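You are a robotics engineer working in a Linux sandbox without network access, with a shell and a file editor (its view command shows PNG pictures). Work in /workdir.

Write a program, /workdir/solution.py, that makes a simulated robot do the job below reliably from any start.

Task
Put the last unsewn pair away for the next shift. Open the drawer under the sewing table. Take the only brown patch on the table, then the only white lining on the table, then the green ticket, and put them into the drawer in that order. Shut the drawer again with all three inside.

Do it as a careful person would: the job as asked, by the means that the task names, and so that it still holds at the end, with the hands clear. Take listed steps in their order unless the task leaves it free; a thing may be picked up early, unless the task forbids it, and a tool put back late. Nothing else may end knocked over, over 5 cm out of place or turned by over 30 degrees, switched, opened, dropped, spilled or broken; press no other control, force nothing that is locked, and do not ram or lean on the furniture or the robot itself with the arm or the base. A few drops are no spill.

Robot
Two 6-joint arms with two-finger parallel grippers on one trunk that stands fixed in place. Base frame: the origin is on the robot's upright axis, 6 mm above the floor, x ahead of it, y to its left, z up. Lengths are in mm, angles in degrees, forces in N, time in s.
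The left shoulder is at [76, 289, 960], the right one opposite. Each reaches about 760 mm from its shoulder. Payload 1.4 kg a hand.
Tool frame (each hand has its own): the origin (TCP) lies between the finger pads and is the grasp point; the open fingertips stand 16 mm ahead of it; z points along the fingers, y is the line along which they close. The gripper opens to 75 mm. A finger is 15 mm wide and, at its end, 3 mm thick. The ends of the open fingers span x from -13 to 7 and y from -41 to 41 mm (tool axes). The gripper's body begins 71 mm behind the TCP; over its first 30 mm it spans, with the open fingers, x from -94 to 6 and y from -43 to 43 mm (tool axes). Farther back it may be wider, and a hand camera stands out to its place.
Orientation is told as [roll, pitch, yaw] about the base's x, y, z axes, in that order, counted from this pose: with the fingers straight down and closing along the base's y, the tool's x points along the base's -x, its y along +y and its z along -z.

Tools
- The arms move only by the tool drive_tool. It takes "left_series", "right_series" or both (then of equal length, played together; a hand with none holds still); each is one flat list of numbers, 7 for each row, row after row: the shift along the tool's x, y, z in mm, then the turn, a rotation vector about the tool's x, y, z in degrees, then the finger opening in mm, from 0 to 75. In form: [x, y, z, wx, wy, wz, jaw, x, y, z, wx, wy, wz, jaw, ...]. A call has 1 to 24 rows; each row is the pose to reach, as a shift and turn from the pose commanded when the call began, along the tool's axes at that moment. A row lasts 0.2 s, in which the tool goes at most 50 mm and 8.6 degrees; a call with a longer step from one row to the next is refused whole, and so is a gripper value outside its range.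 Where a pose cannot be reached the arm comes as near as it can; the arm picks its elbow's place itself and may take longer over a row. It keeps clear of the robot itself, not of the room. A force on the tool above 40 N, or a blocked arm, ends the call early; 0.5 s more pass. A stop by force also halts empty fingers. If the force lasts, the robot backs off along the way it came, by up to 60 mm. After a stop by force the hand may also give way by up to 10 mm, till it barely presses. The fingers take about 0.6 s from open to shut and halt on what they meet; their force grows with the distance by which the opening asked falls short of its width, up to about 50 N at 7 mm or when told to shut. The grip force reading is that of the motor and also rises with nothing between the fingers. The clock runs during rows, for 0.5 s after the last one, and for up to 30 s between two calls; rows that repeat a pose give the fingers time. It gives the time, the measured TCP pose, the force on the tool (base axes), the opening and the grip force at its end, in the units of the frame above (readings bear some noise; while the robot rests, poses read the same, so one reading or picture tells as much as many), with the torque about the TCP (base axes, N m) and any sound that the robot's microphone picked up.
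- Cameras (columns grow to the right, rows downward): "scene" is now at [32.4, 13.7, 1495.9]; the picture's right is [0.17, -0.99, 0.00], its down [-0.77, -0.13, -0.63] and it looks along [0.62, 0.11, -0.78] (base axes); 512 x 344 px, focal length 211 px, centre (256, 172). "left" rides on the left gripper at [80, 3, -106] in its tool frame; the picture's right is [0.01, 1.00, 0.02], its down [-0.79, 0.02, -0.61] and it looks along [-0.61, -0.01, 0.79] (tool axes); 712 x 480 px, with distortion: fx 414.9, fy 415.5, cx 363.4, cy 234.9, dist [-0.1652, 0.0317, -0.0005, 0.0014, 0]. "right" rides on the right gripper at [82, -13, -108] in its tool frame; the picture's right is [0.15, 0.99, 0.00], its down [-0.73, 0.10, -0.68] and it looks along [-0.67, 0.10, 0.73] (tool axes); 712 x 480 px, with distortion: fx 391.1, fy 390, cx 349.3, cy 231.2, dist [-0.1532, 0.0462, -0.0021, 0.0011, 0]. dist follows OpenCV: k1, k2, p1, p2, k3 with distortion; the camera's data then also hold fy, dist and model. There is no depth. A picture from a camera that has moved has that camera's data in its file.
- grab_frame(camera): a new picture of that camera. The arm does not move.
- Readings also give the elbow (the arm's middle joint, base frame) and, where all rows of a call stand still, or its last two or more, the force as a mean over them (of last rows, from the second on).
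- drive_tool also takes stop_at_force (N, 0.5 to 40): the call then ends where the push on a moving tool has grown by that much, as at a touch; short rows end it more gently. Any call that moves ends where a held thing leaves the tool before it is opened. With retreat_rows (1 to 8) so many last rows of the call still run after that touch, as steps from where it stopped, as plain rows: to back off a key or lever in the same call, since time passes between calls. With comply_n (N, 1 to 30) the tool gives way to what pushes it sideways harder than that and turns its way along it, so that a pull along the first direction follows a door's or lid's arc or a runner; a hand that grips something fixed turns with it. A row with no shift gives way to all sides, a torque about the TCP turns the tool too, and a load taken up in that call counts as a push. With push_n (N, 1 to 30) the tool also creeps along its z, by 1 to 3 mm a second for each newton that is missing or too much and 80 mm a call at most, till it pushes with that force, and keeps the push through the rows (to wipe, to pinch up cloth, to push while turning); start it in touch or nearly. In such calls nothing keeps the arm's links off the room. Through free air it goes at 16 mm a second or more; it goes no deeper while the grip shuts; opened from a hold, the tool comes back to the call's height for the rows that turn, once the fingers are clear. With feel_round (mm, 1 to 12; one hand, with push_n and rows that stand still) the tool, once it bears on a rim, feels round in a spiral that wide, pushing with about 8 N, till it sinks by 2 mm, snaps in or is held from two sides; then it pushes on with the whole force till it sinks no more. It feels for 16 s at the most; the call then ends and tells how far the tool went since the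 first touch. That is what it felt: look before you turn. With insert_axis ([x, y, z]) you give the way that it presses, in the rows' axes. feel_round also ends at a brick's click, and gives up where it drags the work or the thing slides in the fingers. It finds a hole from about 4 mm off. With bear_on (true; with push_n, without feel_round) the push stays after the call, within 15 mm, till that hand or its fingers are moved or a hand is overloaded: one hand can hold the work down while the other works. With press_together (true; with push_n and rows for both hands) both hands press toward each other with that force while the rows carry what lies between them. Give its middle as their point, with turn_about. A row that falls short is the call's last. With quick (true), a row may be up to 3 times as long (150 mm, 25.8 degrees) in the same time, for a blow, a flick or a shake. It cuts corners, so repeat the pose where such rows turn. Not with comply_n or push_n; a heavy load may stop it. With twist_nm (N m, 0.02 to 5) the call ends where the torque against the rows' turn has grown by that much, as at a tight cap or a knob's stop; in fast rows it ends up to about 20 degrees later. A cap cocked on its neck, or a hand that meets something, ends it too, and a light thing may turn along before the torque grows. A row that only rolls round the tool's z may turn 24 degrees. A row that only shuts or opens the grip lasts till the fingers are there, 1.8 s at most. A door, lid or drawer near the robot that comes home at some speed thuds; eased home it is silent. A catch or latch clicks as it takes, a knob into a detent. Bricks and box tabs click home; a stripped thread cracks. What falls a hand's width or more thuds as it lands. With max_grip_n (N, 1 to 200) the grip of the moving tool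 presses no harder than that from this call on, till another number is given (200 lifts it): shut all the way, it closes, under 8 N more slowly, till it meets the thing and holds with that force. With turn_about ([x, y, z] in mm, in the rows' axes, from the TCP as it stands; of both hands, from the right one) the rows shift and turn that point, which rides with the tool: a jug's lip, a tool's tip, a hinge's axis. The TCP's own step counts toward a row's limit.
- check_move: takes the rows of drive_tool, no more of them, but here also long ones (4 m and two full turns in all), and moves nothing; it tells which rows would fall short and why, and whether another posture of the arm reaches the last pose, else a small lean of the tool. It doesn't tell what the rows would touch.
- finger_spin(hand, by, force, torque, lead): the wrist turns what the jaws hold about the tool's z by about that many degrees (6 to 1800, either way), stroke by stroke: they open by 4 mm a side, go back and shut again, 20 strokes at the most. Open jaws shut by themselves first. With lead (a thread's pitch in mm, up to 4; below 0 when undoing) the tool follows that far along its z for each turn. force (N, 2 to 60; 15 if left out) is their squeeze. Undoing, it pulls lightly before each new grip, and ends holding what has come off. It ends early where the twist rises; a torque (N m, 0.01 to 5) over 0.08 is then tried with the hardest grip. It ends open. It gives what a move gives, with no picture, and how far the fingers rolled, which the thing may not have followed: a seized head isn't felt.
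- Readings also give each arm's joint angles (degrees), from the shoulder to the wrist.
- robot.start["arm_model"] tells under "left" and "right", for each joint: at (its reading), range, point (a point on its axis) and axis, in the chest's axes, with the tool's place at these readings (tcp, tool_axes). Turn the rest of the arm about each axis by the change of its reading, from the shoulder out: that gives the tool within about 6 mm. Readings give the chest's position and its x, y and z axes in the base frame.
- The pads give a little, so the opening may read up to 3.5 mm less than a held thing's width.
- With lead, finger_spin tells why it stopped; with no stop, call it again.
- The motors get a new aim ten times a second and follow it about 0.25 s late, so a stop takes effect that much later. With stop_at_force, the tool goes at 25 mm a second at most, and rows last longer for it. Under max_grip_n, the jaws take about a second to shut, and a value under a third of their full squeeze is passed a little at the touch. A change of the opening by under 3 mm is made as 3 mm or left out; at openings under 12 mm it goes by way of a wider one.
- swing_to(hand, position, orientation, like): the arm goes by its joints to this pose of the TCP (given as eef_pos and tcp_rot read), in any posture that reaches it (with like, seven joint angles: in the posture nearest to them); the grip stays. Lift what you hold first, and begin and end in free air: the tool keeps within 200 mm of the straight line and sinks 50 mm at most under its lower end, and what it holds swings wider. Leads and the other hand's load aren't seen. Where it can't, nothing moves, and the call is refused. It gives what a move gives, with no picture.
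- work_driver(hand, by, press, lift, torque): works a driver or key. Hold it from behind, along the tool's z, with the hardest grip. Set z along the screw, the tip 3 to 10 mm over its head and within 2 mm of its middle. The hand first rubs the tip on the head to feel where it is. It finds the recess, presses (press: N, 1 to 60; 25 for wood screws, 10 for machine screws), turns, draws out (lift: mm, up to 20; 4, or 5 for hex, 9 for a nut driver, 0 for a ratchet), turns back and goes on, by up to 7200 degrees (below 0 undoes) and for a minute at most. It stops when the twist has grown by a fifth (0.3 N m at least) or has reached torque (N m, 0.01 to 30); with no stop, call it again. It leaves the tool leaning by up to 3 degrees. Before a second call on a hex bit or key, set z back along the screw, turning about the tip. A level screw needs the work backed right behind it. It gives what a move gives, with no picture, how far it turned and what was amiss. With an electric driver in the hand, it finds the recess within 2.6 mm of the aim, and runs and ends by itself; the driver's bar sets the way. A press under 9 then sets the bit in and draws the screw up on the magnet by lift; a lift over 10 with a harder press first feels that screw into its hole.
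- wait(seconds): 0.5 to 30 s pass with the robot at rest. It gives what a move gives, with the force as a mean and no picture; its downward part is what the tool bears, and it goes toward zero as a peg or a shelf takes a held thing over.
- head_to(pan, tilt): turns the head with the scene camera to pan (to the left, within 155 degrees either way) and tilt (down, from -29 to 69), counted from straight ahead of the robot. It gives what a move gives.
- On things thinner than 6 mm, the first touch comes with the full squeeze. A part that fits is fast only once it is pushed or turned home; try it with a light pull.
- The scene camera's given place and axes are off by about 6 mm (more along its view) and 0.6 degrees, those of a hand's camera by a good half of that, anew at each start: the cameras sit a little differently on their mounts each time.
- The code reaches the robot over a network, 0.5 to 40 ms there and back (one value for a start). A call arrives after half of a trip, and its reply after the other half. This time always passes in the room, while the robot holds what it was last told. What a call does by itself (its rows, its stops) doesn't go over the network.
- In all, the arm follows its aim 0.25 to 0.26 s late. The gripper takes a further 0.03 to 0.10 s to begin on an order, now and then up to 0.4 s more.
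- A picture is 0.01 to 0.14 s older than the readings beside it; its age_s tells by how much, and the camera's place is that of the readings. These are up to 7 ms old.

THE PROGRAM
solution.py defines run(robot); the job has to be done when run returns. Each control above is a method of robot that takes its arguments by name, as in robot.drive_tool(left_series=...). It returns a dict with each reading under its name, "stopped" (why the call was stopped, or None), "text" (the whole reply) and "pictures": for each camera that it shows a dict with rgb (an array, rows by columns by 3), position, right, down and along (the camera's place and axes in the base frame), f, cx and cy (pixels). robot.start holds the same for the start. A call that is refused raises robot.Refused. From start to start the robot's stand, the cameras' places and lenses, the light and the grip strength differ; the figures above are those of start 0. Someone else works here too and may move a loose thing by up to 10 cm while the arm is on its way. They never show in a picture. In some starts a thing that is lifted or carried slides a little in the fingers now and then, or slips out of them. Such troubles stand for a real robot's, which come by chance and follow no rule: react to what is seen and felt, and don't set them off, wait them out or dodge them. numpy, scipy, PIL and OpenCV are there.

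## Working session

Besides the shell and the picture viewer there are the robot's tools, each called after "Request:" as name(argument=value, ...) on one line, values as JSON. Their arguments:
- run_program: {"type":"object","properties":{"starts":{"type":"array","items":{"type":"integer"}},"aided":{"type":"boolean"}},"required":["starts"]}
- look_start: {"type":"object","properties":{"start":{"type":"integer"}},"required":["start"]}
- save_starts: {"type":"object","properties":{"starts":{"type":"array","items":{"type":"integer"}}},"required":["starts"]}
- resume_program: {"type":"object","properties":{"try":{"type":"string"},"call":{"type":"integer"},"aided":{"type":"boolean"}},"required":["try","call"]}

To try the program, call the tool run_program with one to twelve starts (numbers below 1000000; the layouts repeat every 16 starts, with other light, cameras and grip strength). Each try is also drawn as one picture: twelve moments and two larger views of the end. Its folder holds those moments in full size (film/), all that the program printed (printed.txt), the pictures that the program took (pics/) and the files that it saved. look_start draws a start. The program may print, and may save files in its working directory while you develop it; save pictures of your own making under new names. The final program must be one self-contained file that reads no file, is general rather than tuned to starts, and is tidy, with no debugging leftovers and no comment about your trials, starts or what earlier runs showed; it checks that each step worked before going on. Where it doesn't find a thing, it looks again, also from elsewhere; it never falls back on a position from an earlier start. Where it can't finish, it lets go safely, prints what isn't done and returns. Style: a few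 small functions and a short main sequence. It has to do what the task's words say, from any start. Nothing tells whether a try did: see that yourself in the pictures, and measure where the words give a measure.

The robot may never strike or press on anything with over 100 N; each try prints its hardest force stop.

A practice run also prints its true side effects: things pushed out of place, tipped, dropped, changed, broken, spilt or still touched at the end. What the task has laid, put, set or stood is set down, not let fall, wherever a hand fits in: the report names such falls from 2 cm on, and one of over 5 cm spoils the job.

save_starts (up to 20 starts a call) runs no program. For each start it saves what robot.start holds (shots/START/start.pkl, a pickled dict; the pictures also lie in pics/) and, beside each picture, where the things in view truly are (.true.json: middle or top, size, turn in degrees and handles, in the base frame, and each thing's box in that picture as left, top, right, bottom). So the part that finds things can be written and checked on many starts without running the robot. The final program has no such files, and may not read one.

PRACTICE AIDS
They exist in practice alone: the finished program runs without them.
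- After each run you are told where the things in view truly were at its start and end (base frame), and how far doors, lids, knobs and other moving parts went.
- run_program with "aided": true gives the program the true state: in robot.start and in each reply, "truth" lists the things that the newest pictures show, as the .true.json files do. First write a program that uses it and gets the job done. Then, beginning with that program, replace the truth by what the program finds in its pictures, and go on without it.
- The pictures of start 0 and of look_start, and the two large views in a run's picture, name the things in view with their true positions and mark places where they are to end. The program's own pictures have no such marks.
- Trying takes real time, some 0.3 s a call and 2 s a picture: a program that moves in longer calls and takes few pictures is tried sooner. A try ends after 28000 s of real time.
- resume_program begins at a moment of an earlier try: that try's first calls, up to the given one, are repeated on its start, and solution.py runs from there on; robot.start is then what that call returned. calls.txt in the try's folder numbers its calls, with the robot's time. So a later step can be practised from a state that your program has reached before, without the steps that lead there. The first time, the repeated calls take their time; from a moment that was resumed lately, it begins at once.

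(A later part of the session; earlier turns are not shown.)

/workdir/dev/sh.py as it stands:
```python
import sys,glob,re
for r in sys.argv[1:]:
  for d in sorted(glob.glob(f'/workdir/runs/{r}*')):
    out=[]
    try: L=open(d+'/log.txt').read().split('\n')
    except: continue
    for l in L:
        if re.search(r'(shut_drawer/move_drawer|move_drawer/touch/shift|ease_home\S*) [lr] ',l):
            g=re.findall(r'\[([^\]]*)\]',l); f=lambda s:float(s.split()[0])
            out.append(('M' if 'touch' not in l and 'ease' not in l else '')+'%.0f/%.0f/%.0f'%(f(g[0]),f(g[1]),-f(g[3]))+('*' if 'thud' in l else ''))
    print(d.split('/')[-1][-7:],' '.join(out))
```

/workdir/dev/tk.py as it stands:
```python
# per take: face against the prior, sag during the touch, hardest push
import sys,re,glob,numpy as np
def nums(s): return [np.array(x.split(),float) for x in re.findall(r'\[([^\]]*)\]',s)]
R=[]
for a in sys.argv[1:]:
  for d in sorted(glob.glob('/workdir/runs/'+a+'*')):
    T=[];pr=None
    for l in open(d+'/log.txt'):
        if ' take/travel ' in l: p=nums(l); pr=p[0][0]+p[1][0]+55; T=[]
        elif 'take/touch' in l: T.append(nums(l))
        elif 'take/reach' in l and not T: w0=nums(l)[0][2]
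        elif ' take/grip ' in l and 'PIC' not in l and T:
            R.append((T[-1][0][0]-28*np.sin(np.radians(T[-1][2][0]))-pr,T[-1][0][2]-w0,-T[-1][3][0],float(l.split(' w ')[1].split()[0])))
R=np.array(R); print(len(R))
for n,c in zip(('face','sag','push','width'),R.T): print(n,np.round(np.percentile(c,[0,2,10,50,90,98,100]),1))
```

Request:
run_program(starts=[500,501,502,503,504,505,506,507,508,509,510,511])

```text
start 500: the program ran to its end; ended at 349 s after 243 calls; force stops 0; side effects: none; picture: runs/019_start500/film.png
truly, at the start (base frame, mm): table drawer middle [547.0, 79.0, 655.0], slid to 37.9 (shut 0.0, open 230.0); brown patch middle [602.0, -41.0, 751.0], its own corners [[516.0, -24.0, 751.0], [601.0, -129.0, 751.0], [688.0, -58.0, 751.0], [603.0, 47.0, 752.0]], 100% lying open; white lining middle [384.0, 149.0, 751.0], its own corners [[299.0, 154.0, 751.0], [395.0, 65.0, 751.0], [468.0, 153.0, 751.0], [372.0, 234.0, 751.0]], 100% lying open; green bundle ticket middle [524.0, 101.0, 751.0], its own corners [[494.0, 121.0, 751.0], [503.0, 70.0, 751.0], [553.0, 82.0, 751.0], [544.0, 133.0, 751.0]], 100% lying open; silver bobbin middle [427.0, 30.0, 648.0], turned -10.0 degrees; silver bobbin middle [458.0, 5.0, 648.0], turned 20.0 degrees; silver bobbin middle [396.0, 56.0, 648.0], turned -40.0 degrees; white tailor chalk middle [532.0, -45.0, 646.0], turned -40.0 degrees; grey tie strip middle [595.0, 118.0, 753.0], its own corners [[553.0, 77.0, 751.0], [553.0, 231.0, 751.0], [567.0, 232.0, 751.0], [557.0, 91.0, 751.0]], 100% lying open
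truly, at the end (base frame, mm): table drawer middle [571.0, 108.0, 655.0], slid to -0.0 (shut 0.0, open 230.0); brown patch middle [572.0, 98.0, 647.0], its own corners [[488.0, 121.0, 648.0], [564.0, 10.0, 651.0], [657.0, 74.0, 644.0], [580.0, 185.0, 644.0]], 100% lying open; white lining middle [576.0, 74.0, 650.0], its own corners [[492.0, 65.0, 658.0], [601.0, -7.0, 650.0], [659.0, 90.0, 644.0], [551.0, 155.0, 645.0]], 100% lying open; green bundle ticket middle [594.0, 91.0, 649.0], its own corners [[564.0, 110.0, 649.0], [574.0, 60.0, 657.0], [623.0, 72.0, 649.0], [614.0, 122.0, 645.0]], 100% lying open
truly, parts that move: table drawer slides from 0 (shut) to 230 (open) mm: 37.9 at the start, -0 to 211.8 on the way, -0 at the end; bobbin slide plate slides from 0 (shut) to 50 (open) mm: 0 at the start, 0 to 0 on the way, 0 at the end; presser foot slides from 0 (shut) to 12 (open) mm: 12 at the start, 12 to 12 on the way, 12 at the end; needle bar slides from -1 (shut) to 32 (open) mm: 0 at the start, 0 to 0 on the way, 0 at the end; foot lifter lever turns from 0 (shut) to 80 (open) degrees: 80 at the start, 80 to 80 on the way, 80 at the end; foot pressure knob turns from -180 (shut) to 180 (open) degrees: 0 at the start, 0 to 0 on the way, 0 at the end; feed dog slides from -5 (shut) to 5 (open) mm: 0 at the start, 0 to 0 on the way, 0 at the end; upper tension knob turns from -180 (shut) to 180 (open) degrees: -0 at the start, -0 to -0 on the way, -0 at the end
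The patch, the lining and the ticket lie in the shut drawer.

start 501: the program ran to its end; ended at 335 s after 238 calls; force stops 0; side effects: none; picture: runs/019_start501/film.png
truly, at the start (base frame, mm): table drawer middle [538.0, 49.0, 664.0], slid to 44.5 (shut 0.0, open 230.0); brown patch middle [576.0, -75.0, 760.0], its own corners [[494.0, -43.0, 760.0], [559.0, -161.0, 760.0], [658.0, -107.0, 760.0], [592.0, 12.0, 760.0]], 100% lying open; white lining middle [395.0, 152.0, 760.0], its own corners [[312.0, 171.0, 760.0], [391.0, 66.0, 760.0], [478.0, 140.0, 760.0], [398.0, 237.0, 760.0]], 100% lying open; green bundle ticket middle [524.0, 79.0, 760.0], its own corners [[499.0, 104.0, 760.0], [498.0, 52.0, 760.0], [550.0, 55.0, 760.0], [550.0, 107.0, 760.0]], 100% lying open; silver bobbin middle [437.0, -8.0, 657.0], turned 10.0 degrees; silver bobbin middle [411.0, 23.0, 657.0], turned -20.0 degrees; silver bobbin middle [386.0, 54.0, 657.0], turned -50.0 degrees; white tailor chalk middle [502.0, -71.0, 655.0], turned -50.0 degrees; gold bobbin middle [472.0, 21.0, 657.0], turned -10.0 degrees; gold bobbin middle [446.0, 51.0, 657.0], turned -30.0 degrees; gold bobbin middle [421.0, 82.0, 657.0], turned -50.0 degrees; grey tie strip middle [597.0, 84.0, 761.0], its own corners [[549.0, 51.0, 760.0], [576.0, 202.0, 760.0], [590.0, 201.0, 760.0], [555.0, 63.0, 760.0]], 100% lying open
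truly, at the end (base frame, mm): table drawer middle [572.0, 78.0, 664.0], slid to 0.0 (shut 0.0, open 230.0); brown patch middle [553.0, 77.0, 656.0], its own corners [[477.0, 121.0, 660.0], [524.0, -6.0, 660.0], [629.0, 33.0, 653.0], [581.0, 160.0, 652.0]], 100% lying open; white lining middle [540.0, 69.0, 659.0], its own corners [[462.0, 100.0, 667.0], [525.0, -14.0, 665.0], [621.0, 45.0, 655.0], [555.0, 152.0, 653.0]], 100% lying open; green bundle ticket middle [553.0, 66.0, 658.0], its own corners [[520.0, 78.0, 659.0], [541.0, 31.0, 661.0], [587.0, 54.0, 658.0], [566.0, 102.0, 656.0]], 100% lying open
truly, parts that move: table drawer slides from 0 (shut) to 230 (open) mm: 44.5 at the start, -0 to 203.2 on the way, 0 at the end; main tension knob turns from -180 (shut) to 180 (open) degrees: 0 at the start, 0 to 0 on the way, 0 at the end; presser foot slides from 0 (shut) to 12 (open) mm: 12 at the start, 12 to 12 on the way, 12 at the end; bobbin slide plate slides from 0 (shut) to 50 (open) mm: 0 at the start, 0 to 0 on the way, 0 at the end; stitch length dial turns from -90 (shut) to 90 (open) degrees: -30 at the start, -30 to -30 on the way, -30 at the end; reverse lever turns from 0 (shut) to 25 (open) degrees: -0 at the start, -0 to -0 on the way, -0 at the end; foot pressure knob turns from -180 (shut) to 180 (open) degrees: 0 at the start, 0 to 0 on the way, 0 at the end; needle bar slides from -1 (shut) to 32 (open) mm: 0 at the start, 0 to 0 on the way, 0 at the end
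The patch, the lining and the ticket lie in the shut drawer.

start 502: the program ran to its end; ended at 326 s after 235 calls; force stops 0; side effects: none; picture: runs/019_start502/film.png
truly, at the start (base frame, mm): table drawer middle [556.0, 31.0, 672.0], slid to 36.3 (shut 0.0, open 230.0); brown patch middle [599.0, -95.0, 769.0], its own corners [[515.0, -71.0, 769.0], [591.0, -183.0, 769.0], [684.0, -119.0, 769.0], [608.0, -7.0, 769.0]], 100% lying open; white lining middle [398.0, 114.0, 769.0], its own corners [[314.0, 126.0, 769.0], [402.0, 29.0, 769.0], [482.0, 110.0, 769.0], [394.0, 199.0, 769.0]], 100% lying open; green bundle ticket middle [534.0, 54.0, 769.0], its own corners [[506.0, 76.0, 769.0], [510.0, 24.0, 769.0], [561.0, 32.0, 769.0], [557.0, 83.0, 769.0]], 100% lying open; silver bobbin middle [404.0, 21.0, 666.0], turned -45.0 degrees; silver bobbin middle [432.0, -7.0, 666.0], turned -15.0 degrees; grey tie strip middle [606.0, 65.0, 770.0], its own corners [[561.0, 28.0, 769.0], [574.0, 181.0, 769.0], [588.0, 181.0, 769.0], [566.0, 41.0, 769.0]], 100% lying open; silver bobbin middle [461.0, -35.0, 666.0], turned 15.0 degrees
truly, at the end (base frame, mm): table drawer middle [581.0, 57.0, 672.0], slid to 0.0 (shut 0.0, open 230.0); brown patch middle [569.0, 25.0, 666.0], its own corners [[486.0, 53.0, 674.0], [557.0, -61.0, 668.0], [652.0, -2.0, 662.0], [581.0, 112.0, 661.0]], 100% lying open; white lining middle [566.0, 32.0, 668.0], its own corners [[483.0, 44.0, 675.0], [571.0, -53.0, 669.0], [650.0, 28.0, 662.0], [561.0, 116.0, 662.0]], 100% lying open; green bundle ticket middle [576.0, 61.0, 666.0], its own corners [[542.0, 74.0, 666.0], [562.0, 26.0, 672.0], [609.0, 48.0, 666.0], [589.0, 96.0, 663.0]], 100%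 lying open
truly, parts that move: table drawer slides from 0 (shut) to 230 (open) mm: 36.3 at the start, -0 to 208.2 on the way, 0 at the end; main tension knob turns from -180 (shut) to 180 (open) degrees: 0 at the start, 0 to 0 on the way, 0 at the end; bobbin slide plate slides from 0 (shut) to 50 (open) mm: 0 at the start, 0 to 0 on the way, 0 at the end; feed dog slides from -5 (shut) to 5 (open) mm: 0 at the start, 0 to 0 on the way, 0 at the end; presser foot slides from 0 (shut) to 12 (open) mm: 12 at the start, 12 to 12 on the way, 12 at the end; needle bar slides from -1 (shut) to 32 (open) mm: 0 at the start, 0 to 0 on the way, 0 at the end; foot lifter lever turns from 0 (shut) to 80 (open) degrees: 80 at the start, 80 to 80 on the way, 80 at the end; foot pressure knob turns from -180 (shut) to 180 (open) degrees: 0 at the start, 0 to 0 on the way, 0 at the end
The patch, the lining and the ticket lie in the shut drawer.

start 503: the program ran to its end; ended at 300 s after 210 calls; force stops 0; side effects: none; picture: runs/019_start503/film.png
truly, at the start (base frame, mm): table drawer middle [708.0, -6.0, 673.0], slid to 0.0 (shut 0.0, open 230.0); brown patch middle [728.0, -158.0, 770.0], its own corners [[643.0, -134.0, 770.0], [720.0, -245.0, 770.0], [812.0, -181.0, 770.0], [735.0, -70.0, 770.0]], 100% lying open; white lining middle [524.0, 49.0, 769.0], its own corners [[440.0, 60.0, 769.0], [529.0, -37.0, 769.0], [608.0, 46.0, 769.0], [519.0, 134.0, 769.0]], 100% lying open; green bundle ticket middle [660.0, -10.0, 769.0], its own corners [[632.0, 12.0, 769.0], [637.0, -39.0, 769.0], [688.0, -32.0, 769.0], [683.0, 20.0, 769.0]], 100% lying open
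truly, at the end (base frame, mm): table drawer middle [708.0, -7.0, 673.0], slid to 0.1 (shut 0.0, open 230.0); brown patch middle [701.0, -36.0, 667.0], its own corners [[621.0, -1.0, 673.0], [682.0, -121.0, 669.0], [781.0, -71.0, 663.0], [720.0, 50.0, 662.0]], 100% lying open; white lining middle [716.0, -29.0, 667.0], its own corners [[633.0, -46.0, 676.0], [749.0, -107.0, 670.0], [797.0, -4.0, 661.0], [683.0, 49.0, 663.0]], 100% lying open; green bundle ticket middle [715.0, 16.0, 665.0], its own corners [[721.0, 51.0, 663.0], [678.0, 22.0, 666.0], [710.0, -19.0, 667.0], [752.0, 10.0, 664.0]], 100% lying open
truly, parts that move: table drawer slides from 0 (shut) to 230 (open) mm: 0 at the start, 0 to 206.1 on the way, 0.1 at the end; bobbin slide plate slides from 0 (shut) to 50 (open) mm: 0 at the start, 0 to 0 on the way, 0 at the end; presser foot slides from 0 (shut) to 12 (open) mm: 12 at the start, 12 to 12 on the way, 12 at the end; main tension knob turns from -180 (shut) to 180 (open) degrees: 0 at the start, 0 to 0 on the way, 0 at the end; needle bar slides from -1 (shut) to 32 (open) mm: 0 at the start, 0 to 0 on the way, 0 at the end; foot lifter lever turns from 0 (shut) to 80 (open) degrees: 80 at the start, 80 to 80 on the way, 80 at the end; foot pressure knob turns from -180 (shut) to 180 (open) degrees: 0 at the start, 0 to 0 on the way, 0 at the end; feed dog slides from -5 (shut) to 5 (open) mm: 0 at the start, 0 to 0 on the way, 0 at the end
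The patch, the lining and the ticket lie in the shut drawer.

start 504: the program ran to its end; ended at 512 s after 324 calls; force stops 0; side effects: none; picture: runs/019_start504/film.png
truly, at the start (base frame, mm): table drawer middle [636.0, -51.0, 668.0], slid to 0.0 (shut 0.0, open 230.0); brown patch middle [541.0, -170.0, 765.0], its own corners [[499.0, -92.0, 765.0], [472.0, -225.0, 765.0], [582.0, -247.0, 765.0], [609.0, -114.0, 765.0]], 100% lying open; white lining middle [549.0, 120.0, 764.0], its own corners [[498.0, 189.0, 764.0], [491.0, 57.0, 764.0], [605.0, 57.0, 764.0], [606.0, 183.0, 764.0]], 100% lying open; green bundle ticket middle [601.0, -19.0, 764.0], its own corners [[597.0, 17.0, 764.0], [563.0, -23.0, 764.0], [604.0, -54.0, 764.0], [638.0, -15.0, 764.0]], 100% lying open; thread take-up lever middle [606.0, -350.0, 996.0], turned to 0.0 degrees (shut -2.0, open 58.0); upper tension knob middle [580.0, -390.0, 989.0], turned to -0.0 degrees (shut -180.0, open 180.0); main tension knob middle [585.0, -385.0, 874.0], turned to 0.0 degrees (shut -180.0, open 180.0); grey tie strip middle [659.0, -62.0, 766.0], its own corners [[601.0, -56.0, 765.0], [719.0, 41.0, 765.0], [729.0, 32.0, 765.0], [614.0, -51.0, 765.0]], 100% lying open; needle bar middle [654.0, -341.0, 840.0], slid to 0.0 (shut -1.0, open 32.0); foot pressure knob middle [676.0, -338.0, 1036.0], turned to 0.0 degrees (shut -180.0, open 180.0); bobbin slide plate middle [654.0, -301.0, 765.0], slid to 0.0 (shut 0.0, open 50.0); presser foot middle [666.0, -341.0, 805.0], slid to 12.0 (shut 0.0, open 12.0); feed dog middle [654.0, -341.0, 762.0], slid to 0.0 (shut -5.0, open 5.0)
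truly, at the end (base frame, mm): table drawer middle [636.0, -51.0, 668.0], slid to 0.0 (shut 0.0, open 230.0); brown patch middle [629.0, -59.0, 661.0], its own corners [[584.0, 16.0, 666.0], [564.0, -118.0, 665.0], [675.0, -134.0, 657.0], [694.0, 0.0, 657.0]], 100% lying open; white lining middle [622.0, -67.0, 662.0], its own corners [[574.0, 3.0, 670.0], [563.0, -128.0, 666.0], [676.0, -131.0, 658.0], [681.0, -6.0, 658.0]], 100% lying open; green bundle ticket middle [610.0, -63.0, 665.0], its own corners [[584.0, -39.0, 668.0], [586.0, -90.0, 670.0], [636.0, -86.0, 661.0], [635.0, -35.0, 662.0]], 100% lying open
truly, parts that move: table drawer slides from 0 (shut) to 230 (open) mm: 0 at the start, 0 to 178 on the way, 0 at the end; thread take-up lever turns from -2 (shut) to 58 (open) degrees: 0 at the start, 0 to 0 on the way, 0 at the end; upper tension knob turns from -180 (shut) to 180 (open) degrees: -0 at the start, -0 to -0 on the way, -0 at the end; main tension knob turns from -180 (shut) to 180 (open) degrees: 0 at the start, 0 to 0 on the way, 0 at the end; needle bar slides from -1 (shut) to 32 (open) mm: 0 at the start, 0 to 0 on the way, 0 at the end; foot pressure knob turns from -180 (shut) to 180 (open) degrees: 0 at the start, 0 to 0 on the way, 0 at the end; bobbin slide plate slides from 0 (shut) to 50 (open) mm: 0 at the start, 0 to 0 on the way, 0 at the end; presser foot slides from 0 (shut) to 12 (open) mm: 12 at the start, 12 to 12 on the way, 12 at the end
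The patch, the lining and the ticket lie in the shut drawer.

start 505: the program ran to its end; ended at 336 s after 243 calls; force stops 0; side effects: none; picture: runs/019_start505/film.png
truly, at the start (base frame, mm): table drawer middle [512.0, 48.0, 657.0], slid to 37.6 (shut 0.0, open 230.0); brown patch middle [561.0, -75.0, 754.0], its own corners [[476.0, -54.0, 754.0], [556.0, -163.0, 754.0], [647.0, -96.0, 754.0], [566.0, 13.0, 754.0]], 100% lying open; white lining middle [352.0, 126.0, 753.0], its own corners [[267.0, 134.0, 753.0], [360.0, 41.0, 753.0], [436.0, 125.0, 753.0], [344.0, 211.0, 753.0]], 100% lying open; green bundle ticket middle [490.0, 71.0, 753.0], its own corners [[461.0, 92.0, 753.0], [468.0, 41.0, 753.0], [518.0, 50.0, 753.0], [512.0, 102.0, 753.0]], 100% lying open; grey tie strip middle [561.0, 85.0, 755.0], its own corners [[518.0, 46.0, 754.0], [525.0, 200.0, 754.0], [539.0, 200.0, 754.0], [522.0, 59.0, 754.0]], 100% lying open; silver bobbin middle [361.0, 32.0, 650.0], turned -43.0 degrees; silver bobbin middle [390.0, 5.0, 650.0], turned -13.0 degrees; silver bobbin middle [419.0, -22.0, 650.0], turned 17.0 degrees; white tailor chalk middle [492.0, -75.0, 648.0], turned -43.0 degrees
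truly, at the end (base frame, mm): table drawer middle [537.0, 76.0, 657.0], slid to 0.0 (shut 0.0, open 230.0); brown patch middle [515.0, 74.0, 650.0], its own corners [[433.0, 105.0, 653.0], [499.0, -13.0, 654.0], [596.0, 42.0, 647.0], [530.0, 160.0, 646.0]], 100% lying open; white lining middle [517.0, 38.0, 653.0], its own corners [[434.0, 19.0, 661.0], [551.0, -41.0, 652.0], [597.0, 63.0, 647.0], [483.0, 115.0, 648.0]], 100% lying open; green bundle ticket middle [533.0, 58.0, 653.0], its own corners [[506.0, 81.0, 651.0], [510.0, 31.0, 660.0], [560.0, 35.0, 653.0], [557.0, 87.0, 650.0]], 100% lying open
truly, parts that move: table drawer slides from 0 (shut) to 230 (open) mm: 37.6 at the start, -0 to 201.8 on the way, 0 at the end; main tension knob turns from -180 (shut) to 180 (open) degrees: 0 at the start, 0 to 0 on the way, 0 at the end; bobbin slide plate slides from 0 (shut) to 50 (open) mm: 0 at the start, 0 to 0 on the way, 0 at the end; presser foot slides from 0 (shut) to 12 (open) mm: 12 at the start, 12 to 12 on the way, 12 at the end; needle bar slides from -1 (shut) to 32 (open) mm: 0 at the start, 0 to 0 on the way, 0 at the end; foot pressure knob turns from -180 (shut) to 180 (open) degrees: 0 at the start, 0 to 0 on the way, 0 at the end; feed dog slides from -5 (shut) to 5 (open) mm: 0 at the start, 0 to 0 on the way, 0 at the end; thread take-up lever turns from -2 (shut) to 58 (open) degrees: 0 at the start, 0 to 0 on the way, 0 at the end
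The patch, the lining and the ticket lie in the shut drawer.

start 506: the program ran to its end; ended at 359 s after 240 calls; force stops 0; side effects: none; picture: runs/019_start506/film.png
truly, at the start (base frame, mm): table drawer middle [661.0, -28.0, 655.0], slid to 39.0 (shut 0.0, open 230.0); brown patch middle [603.0, -147.0, 752.0], its own corners [[562.0, -69.0, 752.0], [533.0, -201.0, 752.0], [643.0, -225.0, 752.0], [672.0, -93.0, 752.0]], 100% lying open; white lining middle [616.0, 143.0, 751.0], its own corners [[567.0, 212.0, 751.0], [557.0, 81.0, 751.0], [671.0, 79.0, 751.0], [675.0, 204.0, 751.0]], 100% lying open; green bundle ticket middle [666.0, 3.0, 751.0], its own corners [[663.0, 39.0, 751.0], [628.0, 0.0, 751.0], [669.0, -32.0, 751.0], [703.0, 7.0, 751.0]], 100% lying open; upper tension knob middle [638.0, -368.0, 976.0], turned to -0.0 degrees (shut -180.0, open 180.0); main tension knob middle [642.0, -362.0, 860.0], turned to 0.0 degrees (shut -180.0, open 180.0); slower key middle [614.0, -683.0, 965.0], slid to -0.0 (shut 0.0, open 2.0); stitch length dial middle [635.0, -628.0, 891.0], turned to -30.0 degrees (shut -90.0, open 90.0); screwdriver cord middle [565.0, -641.0, 750.0]; black screwdriver middle [586.0, -619.0, 758.0], turned 60.0 degrees; faster key middle [613.0, -711.0, 965.0], slid to -0.0 (shut 0.0, open 2.0); reverse lever middle [626.0, -649.0, 825.0], turned to -0.0 degrees (shut 0.0, open 25.0)
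truly, at the end (base frame, mm): table drawer middle [700.0, -30.0, 655.0], slid to -0.0 (shut 0.0, open 230.0); brown patch middle [688.0, -20.0, 647.0], its own corners [[644.0, 55.0, 654.0], [622.0, -78.0, 650.0], [733.0, -96.0, 644.0], [754.0, 38.0, 644.0]], 100% lying open; drawer under the table top [664.0, -29.0, 643.0], turned -92.0 degrees; white lining middle [659.0, -50.0, 650.0], its own corners [[581.0, -17.0, 654.0], [641.0, -134.0, 648.0], [739.0, -76.0, 645.0], [676.0, 33.0, 649.0]], 100% lying open; green bundle ticket middle [686.0, -39.0, 650.0], its own corners [[684.0, -3.0, 648.0], [648.0, -40.0, 652.0], [687.0, -74.0, 651.0], [723.0, -37.0, 648.0]], 100% lying open
truly, parts that move: table drawer slides from 0 (shut) to 230 (open) mm: 39 at the start, -0 to 211.4 on the way, -0 at the end; upper tension knob turns from -180 (shut) to 180 (open) degrees: -0 at the start, -0 to -0 on the way, -0 at the end; main tension knob turns from -180 (shut) to 180 (open) degrees: 0 at the start, 0 to 0 on the way, 0 at the end; slower key slides from 0 (shut) to 2 (open) mm: -0 at the start, -0 to -0 on the way, -0 at the end; stitch length dial turns from -90 (shut) to 90 (open) degrees: -30 at the start, -30 to -30 on the way, -30 at the end; faster key slides from 0 (shut) to 2 (open) mm: -0 at the start, -0 to -0 on the way, -0 at the end; reverse lever turns from 0 (shut) to 25 (open) degrees: -0 at the start, -0 to -0 on the way, -0 at the end; bobbin slide plate slides from 0 (shut) to 50 (open) mm: 0 at the start, 0 to 0 on the way, 0 at the end
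The patch, the lining and the ticket lie in the shut drawer.

start 507: the program ran to its end; ended at 338 s after 241 calls; force stops 0; side effects: none; picture: runs/019_start507/film.png
truly, at the start (base frame, mm): table drawer middle [513.0, 12.0, 659.0], slid to 37.7 (shut 0.0, open 230.0); brown patch middle [556.0, -113.0, 756.0], its own corners [[472.0, -88.0, 756.0], [547.0, -200.0, 756.0], [641.0, -138.0, 756.0], [566.0, -25.0, 756.0]], 100% lying open; white lining middle [358.0, 98.0, 756.0], its own corners [[274.0, 111.0, 756.0], [361.0, 13.0, 756.0], [442.0, 93.0, 756.0], [354.0, 183.0, 756.0]], 100% lying open; green bundle ticket middle [493.0, 37.0, 755.0], its own corners [[465.0, 59.0, 755.0], [469.0, 7.0, 755.0], [520.0, 14.0, 755.0], [516.0, 66.0, 755.0]], 100% lying open; silver bobbin middle [417.0, -53.0, 653.0], turned 14.0 degrees; silver bobbin middle [390.0, -24.0, 653.0], turned -16.0 degrees; silver bobbin middle [362.0, 5.0, 653.0], turned -46.0 degrees; white tailor chalk middle [487.0, -110.0, 651.0], turned -46.0 degrees; grey tie strip middle [565.0, 47.0, 757.0], its own corners [[519.0, 10.0, 756.0], [535.0, 163.0, 756.0], [548.0, 163.0, 756.0], [524.0, 23.0, 756.0]], 100% lying open; thread take-up lever middle [730.0, -195.0, 987.0], turned to 0.0 degrees (shut -2.0, open 58.0)
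truly, at the end (base frame, mm): table drawer middle [540.0, 39.0, 659.0], slid to 0.0 (shut 0.0, open 230.0); brown patch middle [525.0, 30.0, 652.0], its own corners [[444.0, 62.0, 657.0], [510.0, -56.0, 655.0], [607.0, -2.0, 649.0], [541.0, 117.0, 648.0]], 100% lying open; white lining middle [559.0, 11.0, 653.0], its own corners [[500.0, -49.0, 657.0], [630.0, -36.0, 649.0], [612.0, 77.0, 648.0], [488.0, 58.0, 654.0]], 100% lying open; green bundle ticket middle [547.0, 17.0, 654.0], its own corners [[512.0, 22.0, 656.0], [542.0, -20.0, 658.0], [582.0, 12.0, 653.0], [552.0, 54.0, 651.0]], 100% lying open
truly, parts that move: table drawer slides from 0 (shut) to 230 (open) mm: 37.7 at the start, -0 to 209.6 on the way, 0 at the end; thread take-up lever turns from -2 (shut) to 58 (open) degrees: 0 at the start, 0 to 0 on the way, 0 at the end; upper tension knob turns from -180 (shut) to 180 (open) degrees: -0 at the start, -0 to -0 on the way, -0 at the end; bobbin slide plate slides from 0 (shut) to 50 (open) mm: 0 at the start, 0 to 0 on the way, 0 at the end; presser foot slides from 0 (shut) to 12 (open) mm: 12 at the start, 12 to 12 on the way, 12 at the end; foot pressure knob turns from -180 (shut) to 180 (open) degrees: 0 at the start, 0 to 0 on the way, 0 at the end; main tension knob turns from -180 (shut) to 180 (open) degrees: 0 at the start, 0 to 0 on the way, 0 at the end; needle bar slides from -1 (shut) to 32 (open) mm: 0 at the start, 0 to 0 on the way, 0 at the end
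The patch, the lining and the ticket lie in the shut drawer.

start 508: the program ran to its end; ended at 338 s after 241 calls; force stops 0; side effects: none; picture: runs/019_start508/film.png
truly, at the start (base frame, mm): table drawer middle [409.0, 478.0, 659.0], slid to 0.0 (shut 0.0, open 230.0); brown patch middle [526.0, 380.0, 755.0], its own corners [[448.0, 340.0, 755.0], [580.0, 311.0, 755.0], [604.0, 420.0, 755.0], [472.0, 450.0, 755.0]], 100% lying open; white lining middle [237.0, 393.0, 755.0], its own corners [[167.0, 344.0, 755.0], [298.0, 334.0, 755.0], [301.0, 448.0, 755.0], [175.0, 452.0, 755.0]], 100% lying open; green bundle ticket middle [376.0, 443.0, 755.0], its own corners [[341.0, 440.0, 755.0], [380.0, 406.0, 755.0], [412.0, 446.0, 755.0], [373.0, 480.0, 755.0]], 100% lying open; grey tie strip middle [421.0, 500.0, 756.0], its own corners [[414.0, 442.0, 755.0], [319.0, 563.0, 755.0], [329.0, 573.0, 755.0], [409.0, 455.0, 755.0]], 100% lying open
truly, at the end (base frame, mm): table drawer middle [409.0, 478.0, 659.0], slid to -0.0 (shut 0.0, open 230.0); brown patch middle [401.0, 458.0, 652.0], its own corners [[329.0, 408.0, 660.0], [464.0, 397.0, 654.0], [473.0, 508.0, 647.0], [338.0, 519.0, 647.0]], 100% lying open; drawer under the table top [408.0, 442.0, 647.0], turned -2.0 degrees; white lining middle [432.0, 455.0, 653.0], its own corners [[360.0, 410.0, 661.0], [490.0, 392.0, 654.0], [499.0, 505.0, 647.0], [374.0, 516.0, 648.0]], 100% lying open; green bundle ticket middle [415.0, 468.0, 653.0], its own corners [[383.0, 453.0, 655.0], [431.0, 434.0, 657.0], [447.0, 483.0, 652.0], [398.0, 501.0, 650.0]], 100% lying open
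truly, parts that move: table drawer slides from 0 (shut) to 230 (open) mm: 0 at the start, 0 to 199.9 on the way, -0 at the end; foot pressure knob turns from -180 (shut) to 180 (open) degrees: 0 at the start, 0 to 0 on the way, 0 at the end; bobbin slide plate slides from 0 (shut) to 50 (open) mm: 0 at the start, 0 to 0 on the way, 0 at the end; foot lifter lever turns from 0 (shut) to 80 (open) degrees: 80 at the start, 80 to 80 on the way, 80 at the end; presser foot slides from 0 (shut) to 12 (open) mm: 12 at the start, 12 to 12 on the way, 12 at the end; main tension knob turns from -180 (shut) to 180 (open) degrees: 0 at the start, 0 to 0 on the way, 0 at the end; needle bar slides from -1 (shut) to 32 (open) mm: 0 at the start, 0 to 0 on the way, 0 at the end; thread take-up lever turns from -2 (shut) to 58 (open) degrees: 0 at the start, 0 to 0 on the way, 0 at the end
The patch, the lining and the ticket lie in the shut drawer.

start 509: the program ran to its end; ended at 342 s after 236 calls; force stops 0; side effects: none; picture: runs/019_start509/film.png
truly, at the start (base frame, mm): table drawer middle [589.0, -104.0, 668.0], slid to 25.3 (shut 0.0, open 230.0); brown patch middle [457.0, -146.0, 764.0], its own corners [[477.0, -61.0, 764.0], [369.0, -142.0, 764.0], [437.0, -232.0, 764.0], [545.0, -150.0, 765.0]], 100% lying open; white lining middle [656.0, 65.0, 764.0], its own corners [[663.0, 150.0, 764.0], [571.0, 57.0, 764.0], [656.0, -19.0, 764.0], [740.0, 73.0, 764.0]], 100% lying open; green bundle ticket middle [602.0, -73.0, 764.0], its own corners [[623.0, -45.0, 764.0], [572.0, -51.0, 764.0], [582.0, -102.0, 764.0], [633.0, -95.0, 764.0]], 100% lying open; upper tension knob middle [340.0, -337.0, 989.0], turned to -0.0 degrees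 (shut -180.0, open 180.0); main tension knob middle [347.0, -336.0, 873.0], turned to 0.0 degrees (shut -180.0, open 180.0); presser foot middle [436.0, -357.0, 805.0], slid to 12.0 (shut 0.0, open 12.0); bobbin slide plate middle [455.0, -319.0, 765.0], slid to 0.0 (shut 0.0, open 50.0); feed dog middle [428.0, -349.0, 762.0], slid to 0.0 (shut -5.0, open 5.0); white tailor chalk middle [465.0, -85.0, 659.0], turned -132.0 degrees; grey tie strip middle [617.0, -145.0, 766.0], its own corners [[577.0, -101.0, 764.0], [731.0, -108.0, 764.0], [732.0, -121.0, 764.0], [591.0, -106.0, 764.0]], 100% lying open; silver bobbin middle [518.0, -12.0, 661.0], turned -72.0 degrees; silver bobbin middle [545.0, 18.0, 661.0], turned -102.0 degrees; winder latch middle [287.0, -519.0, 1026.0], turned to 0.0 degrees (shut 0.0, open 22.0)
truly, at the end (base frame, mm): table drawer middle [607.0, -121.0, 668.0], slid to 0.0 (shut 0.0, open 230.0); brown patch middle [594.0, -95.0, 661.0], its own corners [[625.0, -14.0, 667.0], [508.0, -80.0, 665.0], [562.0, -177.0, 658.0], [680.0, -111.0, 656.0]], 100% lying open; drawer under the table top [581.0, -96.0, 656.0], turned -132.0 degrees; white lining middle [579.0, -106.0, 663.0], its own corners [[578.0, -22.0, 674.0], [496.0, -124.0, 664.0], [589.0, -190.0, 656.0], [662.0, -88.0, 658.0]], 100% lying open; green bundle ticket middle [583.0, -125.0, 663.0], its own corners [[600.0, -94.0, 662.0], [550.0, -107.0, 664.0], [566.0, -156.0, 664.0], [616.0, -143.0, 661.0]], 100% lying open; slower key middle [116.0, -561.0, 978.0], slid to -0.0 (shut 0.0, open 2.0); faster key middle [97.0, -581.0, 978.0], slid to -0.0 (shut 0.0, open 2.0); counter reset key middle [78.0, -602.0, 978.0], slid to -0.0 (shut 0.0, open 2.0); lamp key middle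 [78.0, -602.0, 942.0], slid to -0.0 (shut 0.0, open 2.0); winder latch middle [287.0, -519.0, 1026.0], turned to 0.0 degrees (shut 0.0, open 22.0); handwheel middle [140.0, -665.0, 960.0], turned to -0.0 degrees (shut 0.0, open 360.0); gold bobbin middle [302.0, -500.0, 1028.0], turned -132.0 degrees; bobbin winder spindle middle [302.0, -500.0, 1023.0], turned to 0.0 degrees (shut 0.0, open 360.0); upper tension knob middle [340.0, -337.0, 989.0], turned to -0.0 degrees (shut -180.0, open 180.0); screwdriver cord middle [144.0, -495.0, 766.0]; foot pressure knob middle [446.0, -362.0, 1035.0], turned to 0.0 degrees (shut -180.0, open 180.0)
truly, parts that move: table drawer slides from 0 (shut) to 230 (open) mm: 25.3 at the start, -0 to 213.8 on the way, 0 at the end; upper tension knob turns from -180 (shut) to 180 (open) degrees: -0 at the start, -0 to -0 on the way, -0 at the end; main tension knob turns from -180 (shut) to 180 (open) degrees: 0 at the start, 0 to 0 on the way, 0 at the end; presser foot slides from 0 (shut) to 12 (open) mm: 12 at the start, 12 to 12 on the way, 12 at the end; bobbin slide plate slides from 0 (shut) to 50 (open) mm: 0 at the start, 0 to 0 on the way, 0 at the end; feed dog slides from -5 (shut) to 5 (open) mm: 0 at the start, 0 to 0 on the way, 0 at the end; winder latch turns from 0 (shut) to 22 (open) degrees: 0 at the start, 0 to 0 on the way, 0 at the end; stitch length dial turns from -90 (shut) to 90 (open) degrees: -30 at the start, -30 to -30 on the way, -30 at the end
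The patch, the lining and the ticket lie in the shut drawer.

start 510: the program ran to its end; ended at 413 s after 269 calls; force stops 0; side effects: none; picture: runs/019_start510/film.png
truly, at the start (base frame, mm): table drawer middle [603.0, -137.0, 668.0], slid to 43.0 (shut 0.0, open 230.0); brown patch middle [555.0, -258.0, 764.0], its own corners [[510.0, -182.0, 764.0], [488.0, -316.0, 764.0], [599.0, -334.0, 764.0], [621.0, -200.0, 764.0]], 100% lying open; white lining middle [552.0, 32.0, 764.0], its own corners [[499.0, 98.0, 764.0], [497.0, -33.0, 764.0], [610.0, -29.0, 764.0], [607.0, 97.0, 764.0]], 100% lying open; green bundle ticket middle [609.0, -105.0, 764.0], its own corners [[604.0, -70.0, 764.0], [572.0, -110.0, 764.0], [614.0, -140.0, 764.0], [646.0, -99.0, 764.0]], 100% lying open; silver bobbin middle [488.0, -120.0, 661.0], turned -29.0 degrees; white tailor chalk middle [500.0, -209.0, 659.0], turned -89.0 degrees; silver bobbin middle [487.0, -80.0, 661.0], turned -59.0 degrees; silver bobbin middle [486.0, -40.0, 661.0], turned -89.0 degrees; gold bobbin middle [533.0, -119.0, 661.0], turned -49.0 degrees; gold bobbin middle [532.0, -79.0, 661.0], turned -69.0 degrees; thread take-up lever middle [626.0, -436.0, 996.0], turned to 0.0 degrees (shut -2.0, open 58.0); upper tension knob middle [602.0, -477.0, 988.0], turned to -0.0 degrees (shut -180.0, open 180.0); gold bobbin middle [531.0, -39.0, 661.0], turned -89.0 degrees
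truly, at the end (base frame, mm): table drawer middle [646.0, -136.0, 668.0], slid to -0.0 (shut 0.0, open 230.0); brown patch middle [634.0, -143.0, 661.0], its own corners [[585.0, -71.0, 668.0], [573.0, -206.0, 664.0], [684.0, -216.0, 656.0], [696.0, -81.0, 656.0]], 100% lying open; white lining middle [626.0, -132.0, 663.0], its own corners [[543.0, -123.0, 671.0], [633.0, -217.0, 664.0], [710.0, -133.0, 657.0], [618.0, -47.0, 661.0]], 100% lying open; green bundle ticket middle [613.0, -150.0, 666.0], its own corners [[598.0, -118.0, 667.0], [579.0, -166.0, 673.0], [627.0, -183.0, 664.0], [647.0, -135.0, 661.0]], 100% lying open
truly, parts that move: table drawer slides from 0 (shut) to 230 (open) mm: 43 at the start, -0 to 175.8 on the way, -0 at the end; thread take-up lever turns from -2 (shut) to 58 (open) degrees: 0 at the start, 0 to 0 on the way, 0 at the end; upper tension knob turns from -180 (shut) to 180 (open) degrees: -0 at the start, -0 to -0 on the way, -0 at the end; bobbin slide plate slides from 0 (shut) to 50 (open) mm: 0 at the start, 0 to 0 on the way, 0 at the end; foot pressure knob turns from -180 (shut) to 180 (open) degrees: 0 at the start, 0 to 0 on the way, 0 at the end; main tension knob turns from -180 (shut) to 180 (open) degrees: 0 at the start, 0 to 0 on the way, 0 at the end; needle bar slides from -1 (shut) to 32 (open) mm: 0 at the start, 0 to 0 on the way, 0 at the end; presser foot slides from 0 (shut) to 12 (open) mm: 12 at the start, 12 to 12 on the way, 12 at the end
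The patch, the lining and the ticket lie in the shut drawer.

start 511: the program ran to its end; ended at 333 s after 235 calls; force stops 0; side effects: none; picture: runs/019_start511/film.png
truly, at the start (base frame, mm): table drawer middle [616.0, -157.0, 663.0], slid to 41.0 (shut 0.0, open 230.0); brown patch middle [558.0, -275.0, 760.0], its own corners [[519.0, -196.0, 760.0], [488.0, -328.0, 760.0], [597.0, -354.0, 760.0], [628.0, -222.0, 760.0]], 100% lying open; white lining middle [575.0, 15.0, 759.0], its own corners [[527.0, 85.0, 759.0], [516.0, -46.0, 759.0], [629.0, -50.0, 759.0], [635.0, 75.0, 759.0]], 100% lying open; green bundle ticket middle [623.0, -126.0, 759.0], its own corners [[621.0, -90.0, 759.0], [586.0, -129.0, 759.0], [626.0, -161.0, 759.0], [661.0, -123.0, 759.0]], 100% lying open; silver bobbin middle [507.0, -52.0, 656.0], turned -92.0 degrees; silver bobbin middle [505.0, -92.0, 656.0], turned -62.0 degrees; silver bobbin middle [503.0, -132.0, 656.0], turned -32.0 degrees; white tailor chalk middle [509.0, -222.0, 654.0], turned -92.0 degrees; gold bobbin middle [552.0, -54.0, 656.0], turned -92.0 degrees; gold bobbin middle [550.0, -94.0, 656.0], turned -72.0 degrees; upper tension knob middle [590.0, -497.0, 984.0], turned to -0.0 degrees (shut -180.0, open 180.0)
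truly, at the end (base frame, mm): table drawer middle [657.0, -159.0, 663.0], slid to 0.0 (shut 0.0, open 230.0); brown patch middle [643.0, -167.0, 656.0], its own corners [[605.0, -89.0, 662.0], [573.0, -220.0, 659.0], [683.0, -246.0, 652.0], [713.0, -114.0, 652.0]], 100% lying open; white lining middle [627.0, -172.0, 658.0], its own corners [[581.0, -101.0, 667.0], [567.0, -232.0, 659.0], [680.0, -237.0, 653.0], [687.0, -112.0, 653.0]], 100% lying open; green bundle ticket middle [637.0, -173.0, 659.0], its own corners [[619.0, -142.0, 661.0], [604.0, -192.0, 663.0], [654.0, -204.0, 657.0], [669.0, -154.0, 656.0]], 100% lying open
truly, parts that move: table drawer slides from 0 (shut) to 230 (open) mm: 41 at the start, -0 to 199.5 on the way, 0 at the end; upper tension knob turns from -180 (shut) to 180 (open) degrees: -0 at the start, -0 to -0 on the way, -0 at the end; main tension knob turns from -180 (shut) to 180 (open) degrees: 0 at the start, 0 to 0 on the way, 0 at the end; needle bar slides from -1 (shut) to 32 (open) mm: 0 at the start, 0 to 0 on the way, 0 at the end; presser foot slides from 0 (shut) to 12 (open) mm: 12 at the start, 12 to 12 on the way, 12 at the end; bobbin slide plate slides from 0 (shut) to 50 (open) mm: 0 at the start, 0 to 0 on the way, 0 at the end; foot pressure knob turns from -180 (shut) to 180 (open) degrees: 0 at the start, 0 to 0 on the way, 0 at the end; foot lifter lever turns from 0 (shut) to 80 (open) degrees: 80 at the start, 80 to 80 on the way, 80 at the end
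The patch, the lining and the ticket lie in the shut drawer.
```

```bash
cd /workdir; python3 dev/dg.py 019; python3 dev/sh.py 019; cd dev; python3 tk.py 019
```

```text
019_start500 
  13:Hr215,42,60,15,90 h2.66 h2.29 w9.8 
  32:Sr65,-15,-50 54:Tr-78,24,0,90,-100,70 w1.8 IN brown 
  86:Sl75,0,50 116:Tr91,30,0,90,-115,70 w1.4 IN white 
  151:Sl75,-15,50 183:Tr33,24,0,90,-70,50 w1.4 IN green 
  218:Hr0,60,42,15,90 h3.12 h2.38 w9.8
019_start501 
  13:Hr215,42,80,15,90 h2.86 h2.53 w9.9 
  35:Sr65,0,50 58:Tr-89,24,0,90,-100,70 w1.7 IN brown 
  90:Sl75,0,35 118:Tl32,24,-15,90,-100,70 w1.7 IN white 
  149:Sl75,-15,50 183:Tl16,24,-15,90,-70,60 w1.3 IN green 
  213:Hr0,80,42,15,-90 h2.33 h2.06 w9.9
019_start502 
  13:Hr215,42,70,15,90 h2.51 h2.27 w10.1 
  33:Sr65,0,-50 54:Tr-96,24,0,-90,-115,70 w1.4 IN brown 
  84:Sr75,0,50 111:Tr45,30,0,90,-115,70 w1.4 IN white 
  141:Sl75,-15,50 
  145:Sl75,-15,15 178:Tr41,30,0,90,-70,50 w1.1 IN green 
  213:Hr0,70,42,15,90 h3.04 h3.05 w10.1
019_start503 
  13:Hr215,42,50,0,90 h1.83 h1.52 w9.3 
  34:Sr45,-15,-65 55:Tr-87,12,-15,90,-115,70 w1.6 IN brown 87:NONE 
  87:Sl115,-30,-45 
  91:Sl85,-30,-35 114:Tr93,18,0,90,-100,70 w1.4 IN white 
  150:Sr45,0,-65 181:NONE 184:NONE IN green 
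  188:Hr0,50,42,0,90 h2.73 h1.97 w9.3
019_start504 
  13:Hl185,42,80,15,90 h2.17 h2.08 w9.9 
  37:Sr75,0,50 60:Tl-86,30,0,90,-85,70 w1.2 IN brown 
  99:Sl65,0,50 125:Tr94,30,0,-90,-85,70 137:noEdge 
  145:Sr65,0,50 163:Tr53,18,-15,-90,-85,70 167:noEdge 
  175:Sl85,-30,-90 
  179:Sl65,0,-50 200:Tl31,30,0,90,-85,70 w1.6 IN white 
  234:Sr65,15,50 269:Tr39,24,-15,-90,-70,70 w1.2 IN green 
  299:Hl0,80,42,-15,90 h2.61 h2.16 w9.9
019_start505 
  13:Hr215,42,70,30,90 h2.65 h2.54 w9.6 
  34:Sr75,0,-50 57:Tr-100,30,0,90,-100,70 w1.6 IN brown 
  91:Sr75,0,50 121:Tr7,30,0,90,-115,70 w1.6 IN white 
  153:Sr65,0,50 188:Tr-8,30,0,90,-70,60 w1.3 IN green 
  220:Hr0,70,42,30,90 h2.85 h2.35 w9.9
019_start506 
  13:Hl215,42,70,0,90 h2.48 h2.12 w9.6 
  34:Sr65,0,50 58:Tr-95,18,0,-90,-100,70 w1.5 IN brown 90:NONE 
  90:Sl75,-30,-90 
  94:Sl55,0,65 121:Tl85,12,0,90,-115,70 w1.5 IN white 
  151:Sr45,15,65 182:Tr15,12,0,-90,-70,50 w1.5 IN green 
  212:Hl0,70,42,0,90 h2.91 h2.78 w9.6
019_start507 
  13:Hr215,42,80,15,90 h2.70 h2.39 w9.8 
  32:Sr75,0,-50 57:Tr-87,24,0,90,-115,70 w1.6 IN brown 91:NONE 
  91:Sl105,-30,-45 
  95:Sr75,0,50 126:Tr27,30,0,90,-115,70 w1.2 IN white 
  158:Sr75,0,50 187:Tr-29,30,0,90,-70,50 w1.4 IN green 
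  217:Hr0,80,42,15,90 h3.09 h2.84 w9.8
019_start508 
  14:Hl215,42,60,0,90 h1.82 h2.02 w9.6 
  37:Sl75,0,50 64:Tl-83,24,-15,90,-100,70 w1.7 IN brown 
  94:Sl95,15,35 124:Tl67,30,0,90,-100,70 w1.4 IN white 
  154:Sl75,0,50 187:Tl22,24,-15,90,-70,60 w1.2 IN green 
  215:Hl0,60,42,0,90 h3.07 h2.44 w9.6
019_start509 
  13:Hl215,42,60,-15,-90 h2.15 h1.93 w10.0 pullNone pullNone 
  34:Sr75,0,-50 57:Tr-85,24,15,-90,-115,70 w1.6 pullNone IN brown pullNone 
  88:Sl55,15,50 115:Tl98,24,0,90,-115,70 w1.6 pullNone IN white pullNone 
  146:Sr75,15,35 175:Tl42,24,0,-90,-70,50 w1.4 pullNone IN green 
  211:Hl0,70,42,0,-90 h1.29 h1.83 w10.0
019_start510 
  13:Hl185,42,80,0,90 h2.41 h2.12 w9.9 
  36:Sr75,0,50 60:Tr-87,30,-15,-90,-85,70 w1.5 IN brown 
  91:Sr65,15,50 
  127:Sr75,0,35 152:Tr30,24,-15,-90,-85,70 w1.5 IN white 
  183:Sr75,0,50 212:Tr33,24,-15,-90,-70,70 w1.5 IN green 
  242:Hl0,80,42,-15,90 h2.60 h2.38 w9.9
019_start511 
  13:Hr200,42,80,0,-90 h2.37 h2.12 w9.9 
  34:Sr75,0,50 61:Tr-88,24,-15,-90,-100,70 w1.5 IN brown 
  92:Sr65,15,50 118:Tr82,24,0,-90,-100,70 w1.5 IN white 
  149:Sr65,15,50 182:Tr12,18,-15,-90,-70,60 w1.1 IN green 
  210:Hl0,80,42,-15,90 h2.60 h2.06 w9.9
tart500 
tart501 
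tart502 
tart503 
tart504 
tart505 
tart506 
tart507 
tart508 
tart509 
tart510 
tart511 
35
face [-14.4 -13.6 -10.7  -2.8   2.8   6.1  10.6]
sag [-3.3 -2.1 -1.3 -0.5  0.7  1.9  3.5]
push [ 6.   6.7  9.4 14.  18.  20.6 22. ]
width [1.1 1.1 1.2 1.5 1.7 1.7 1.8]
```

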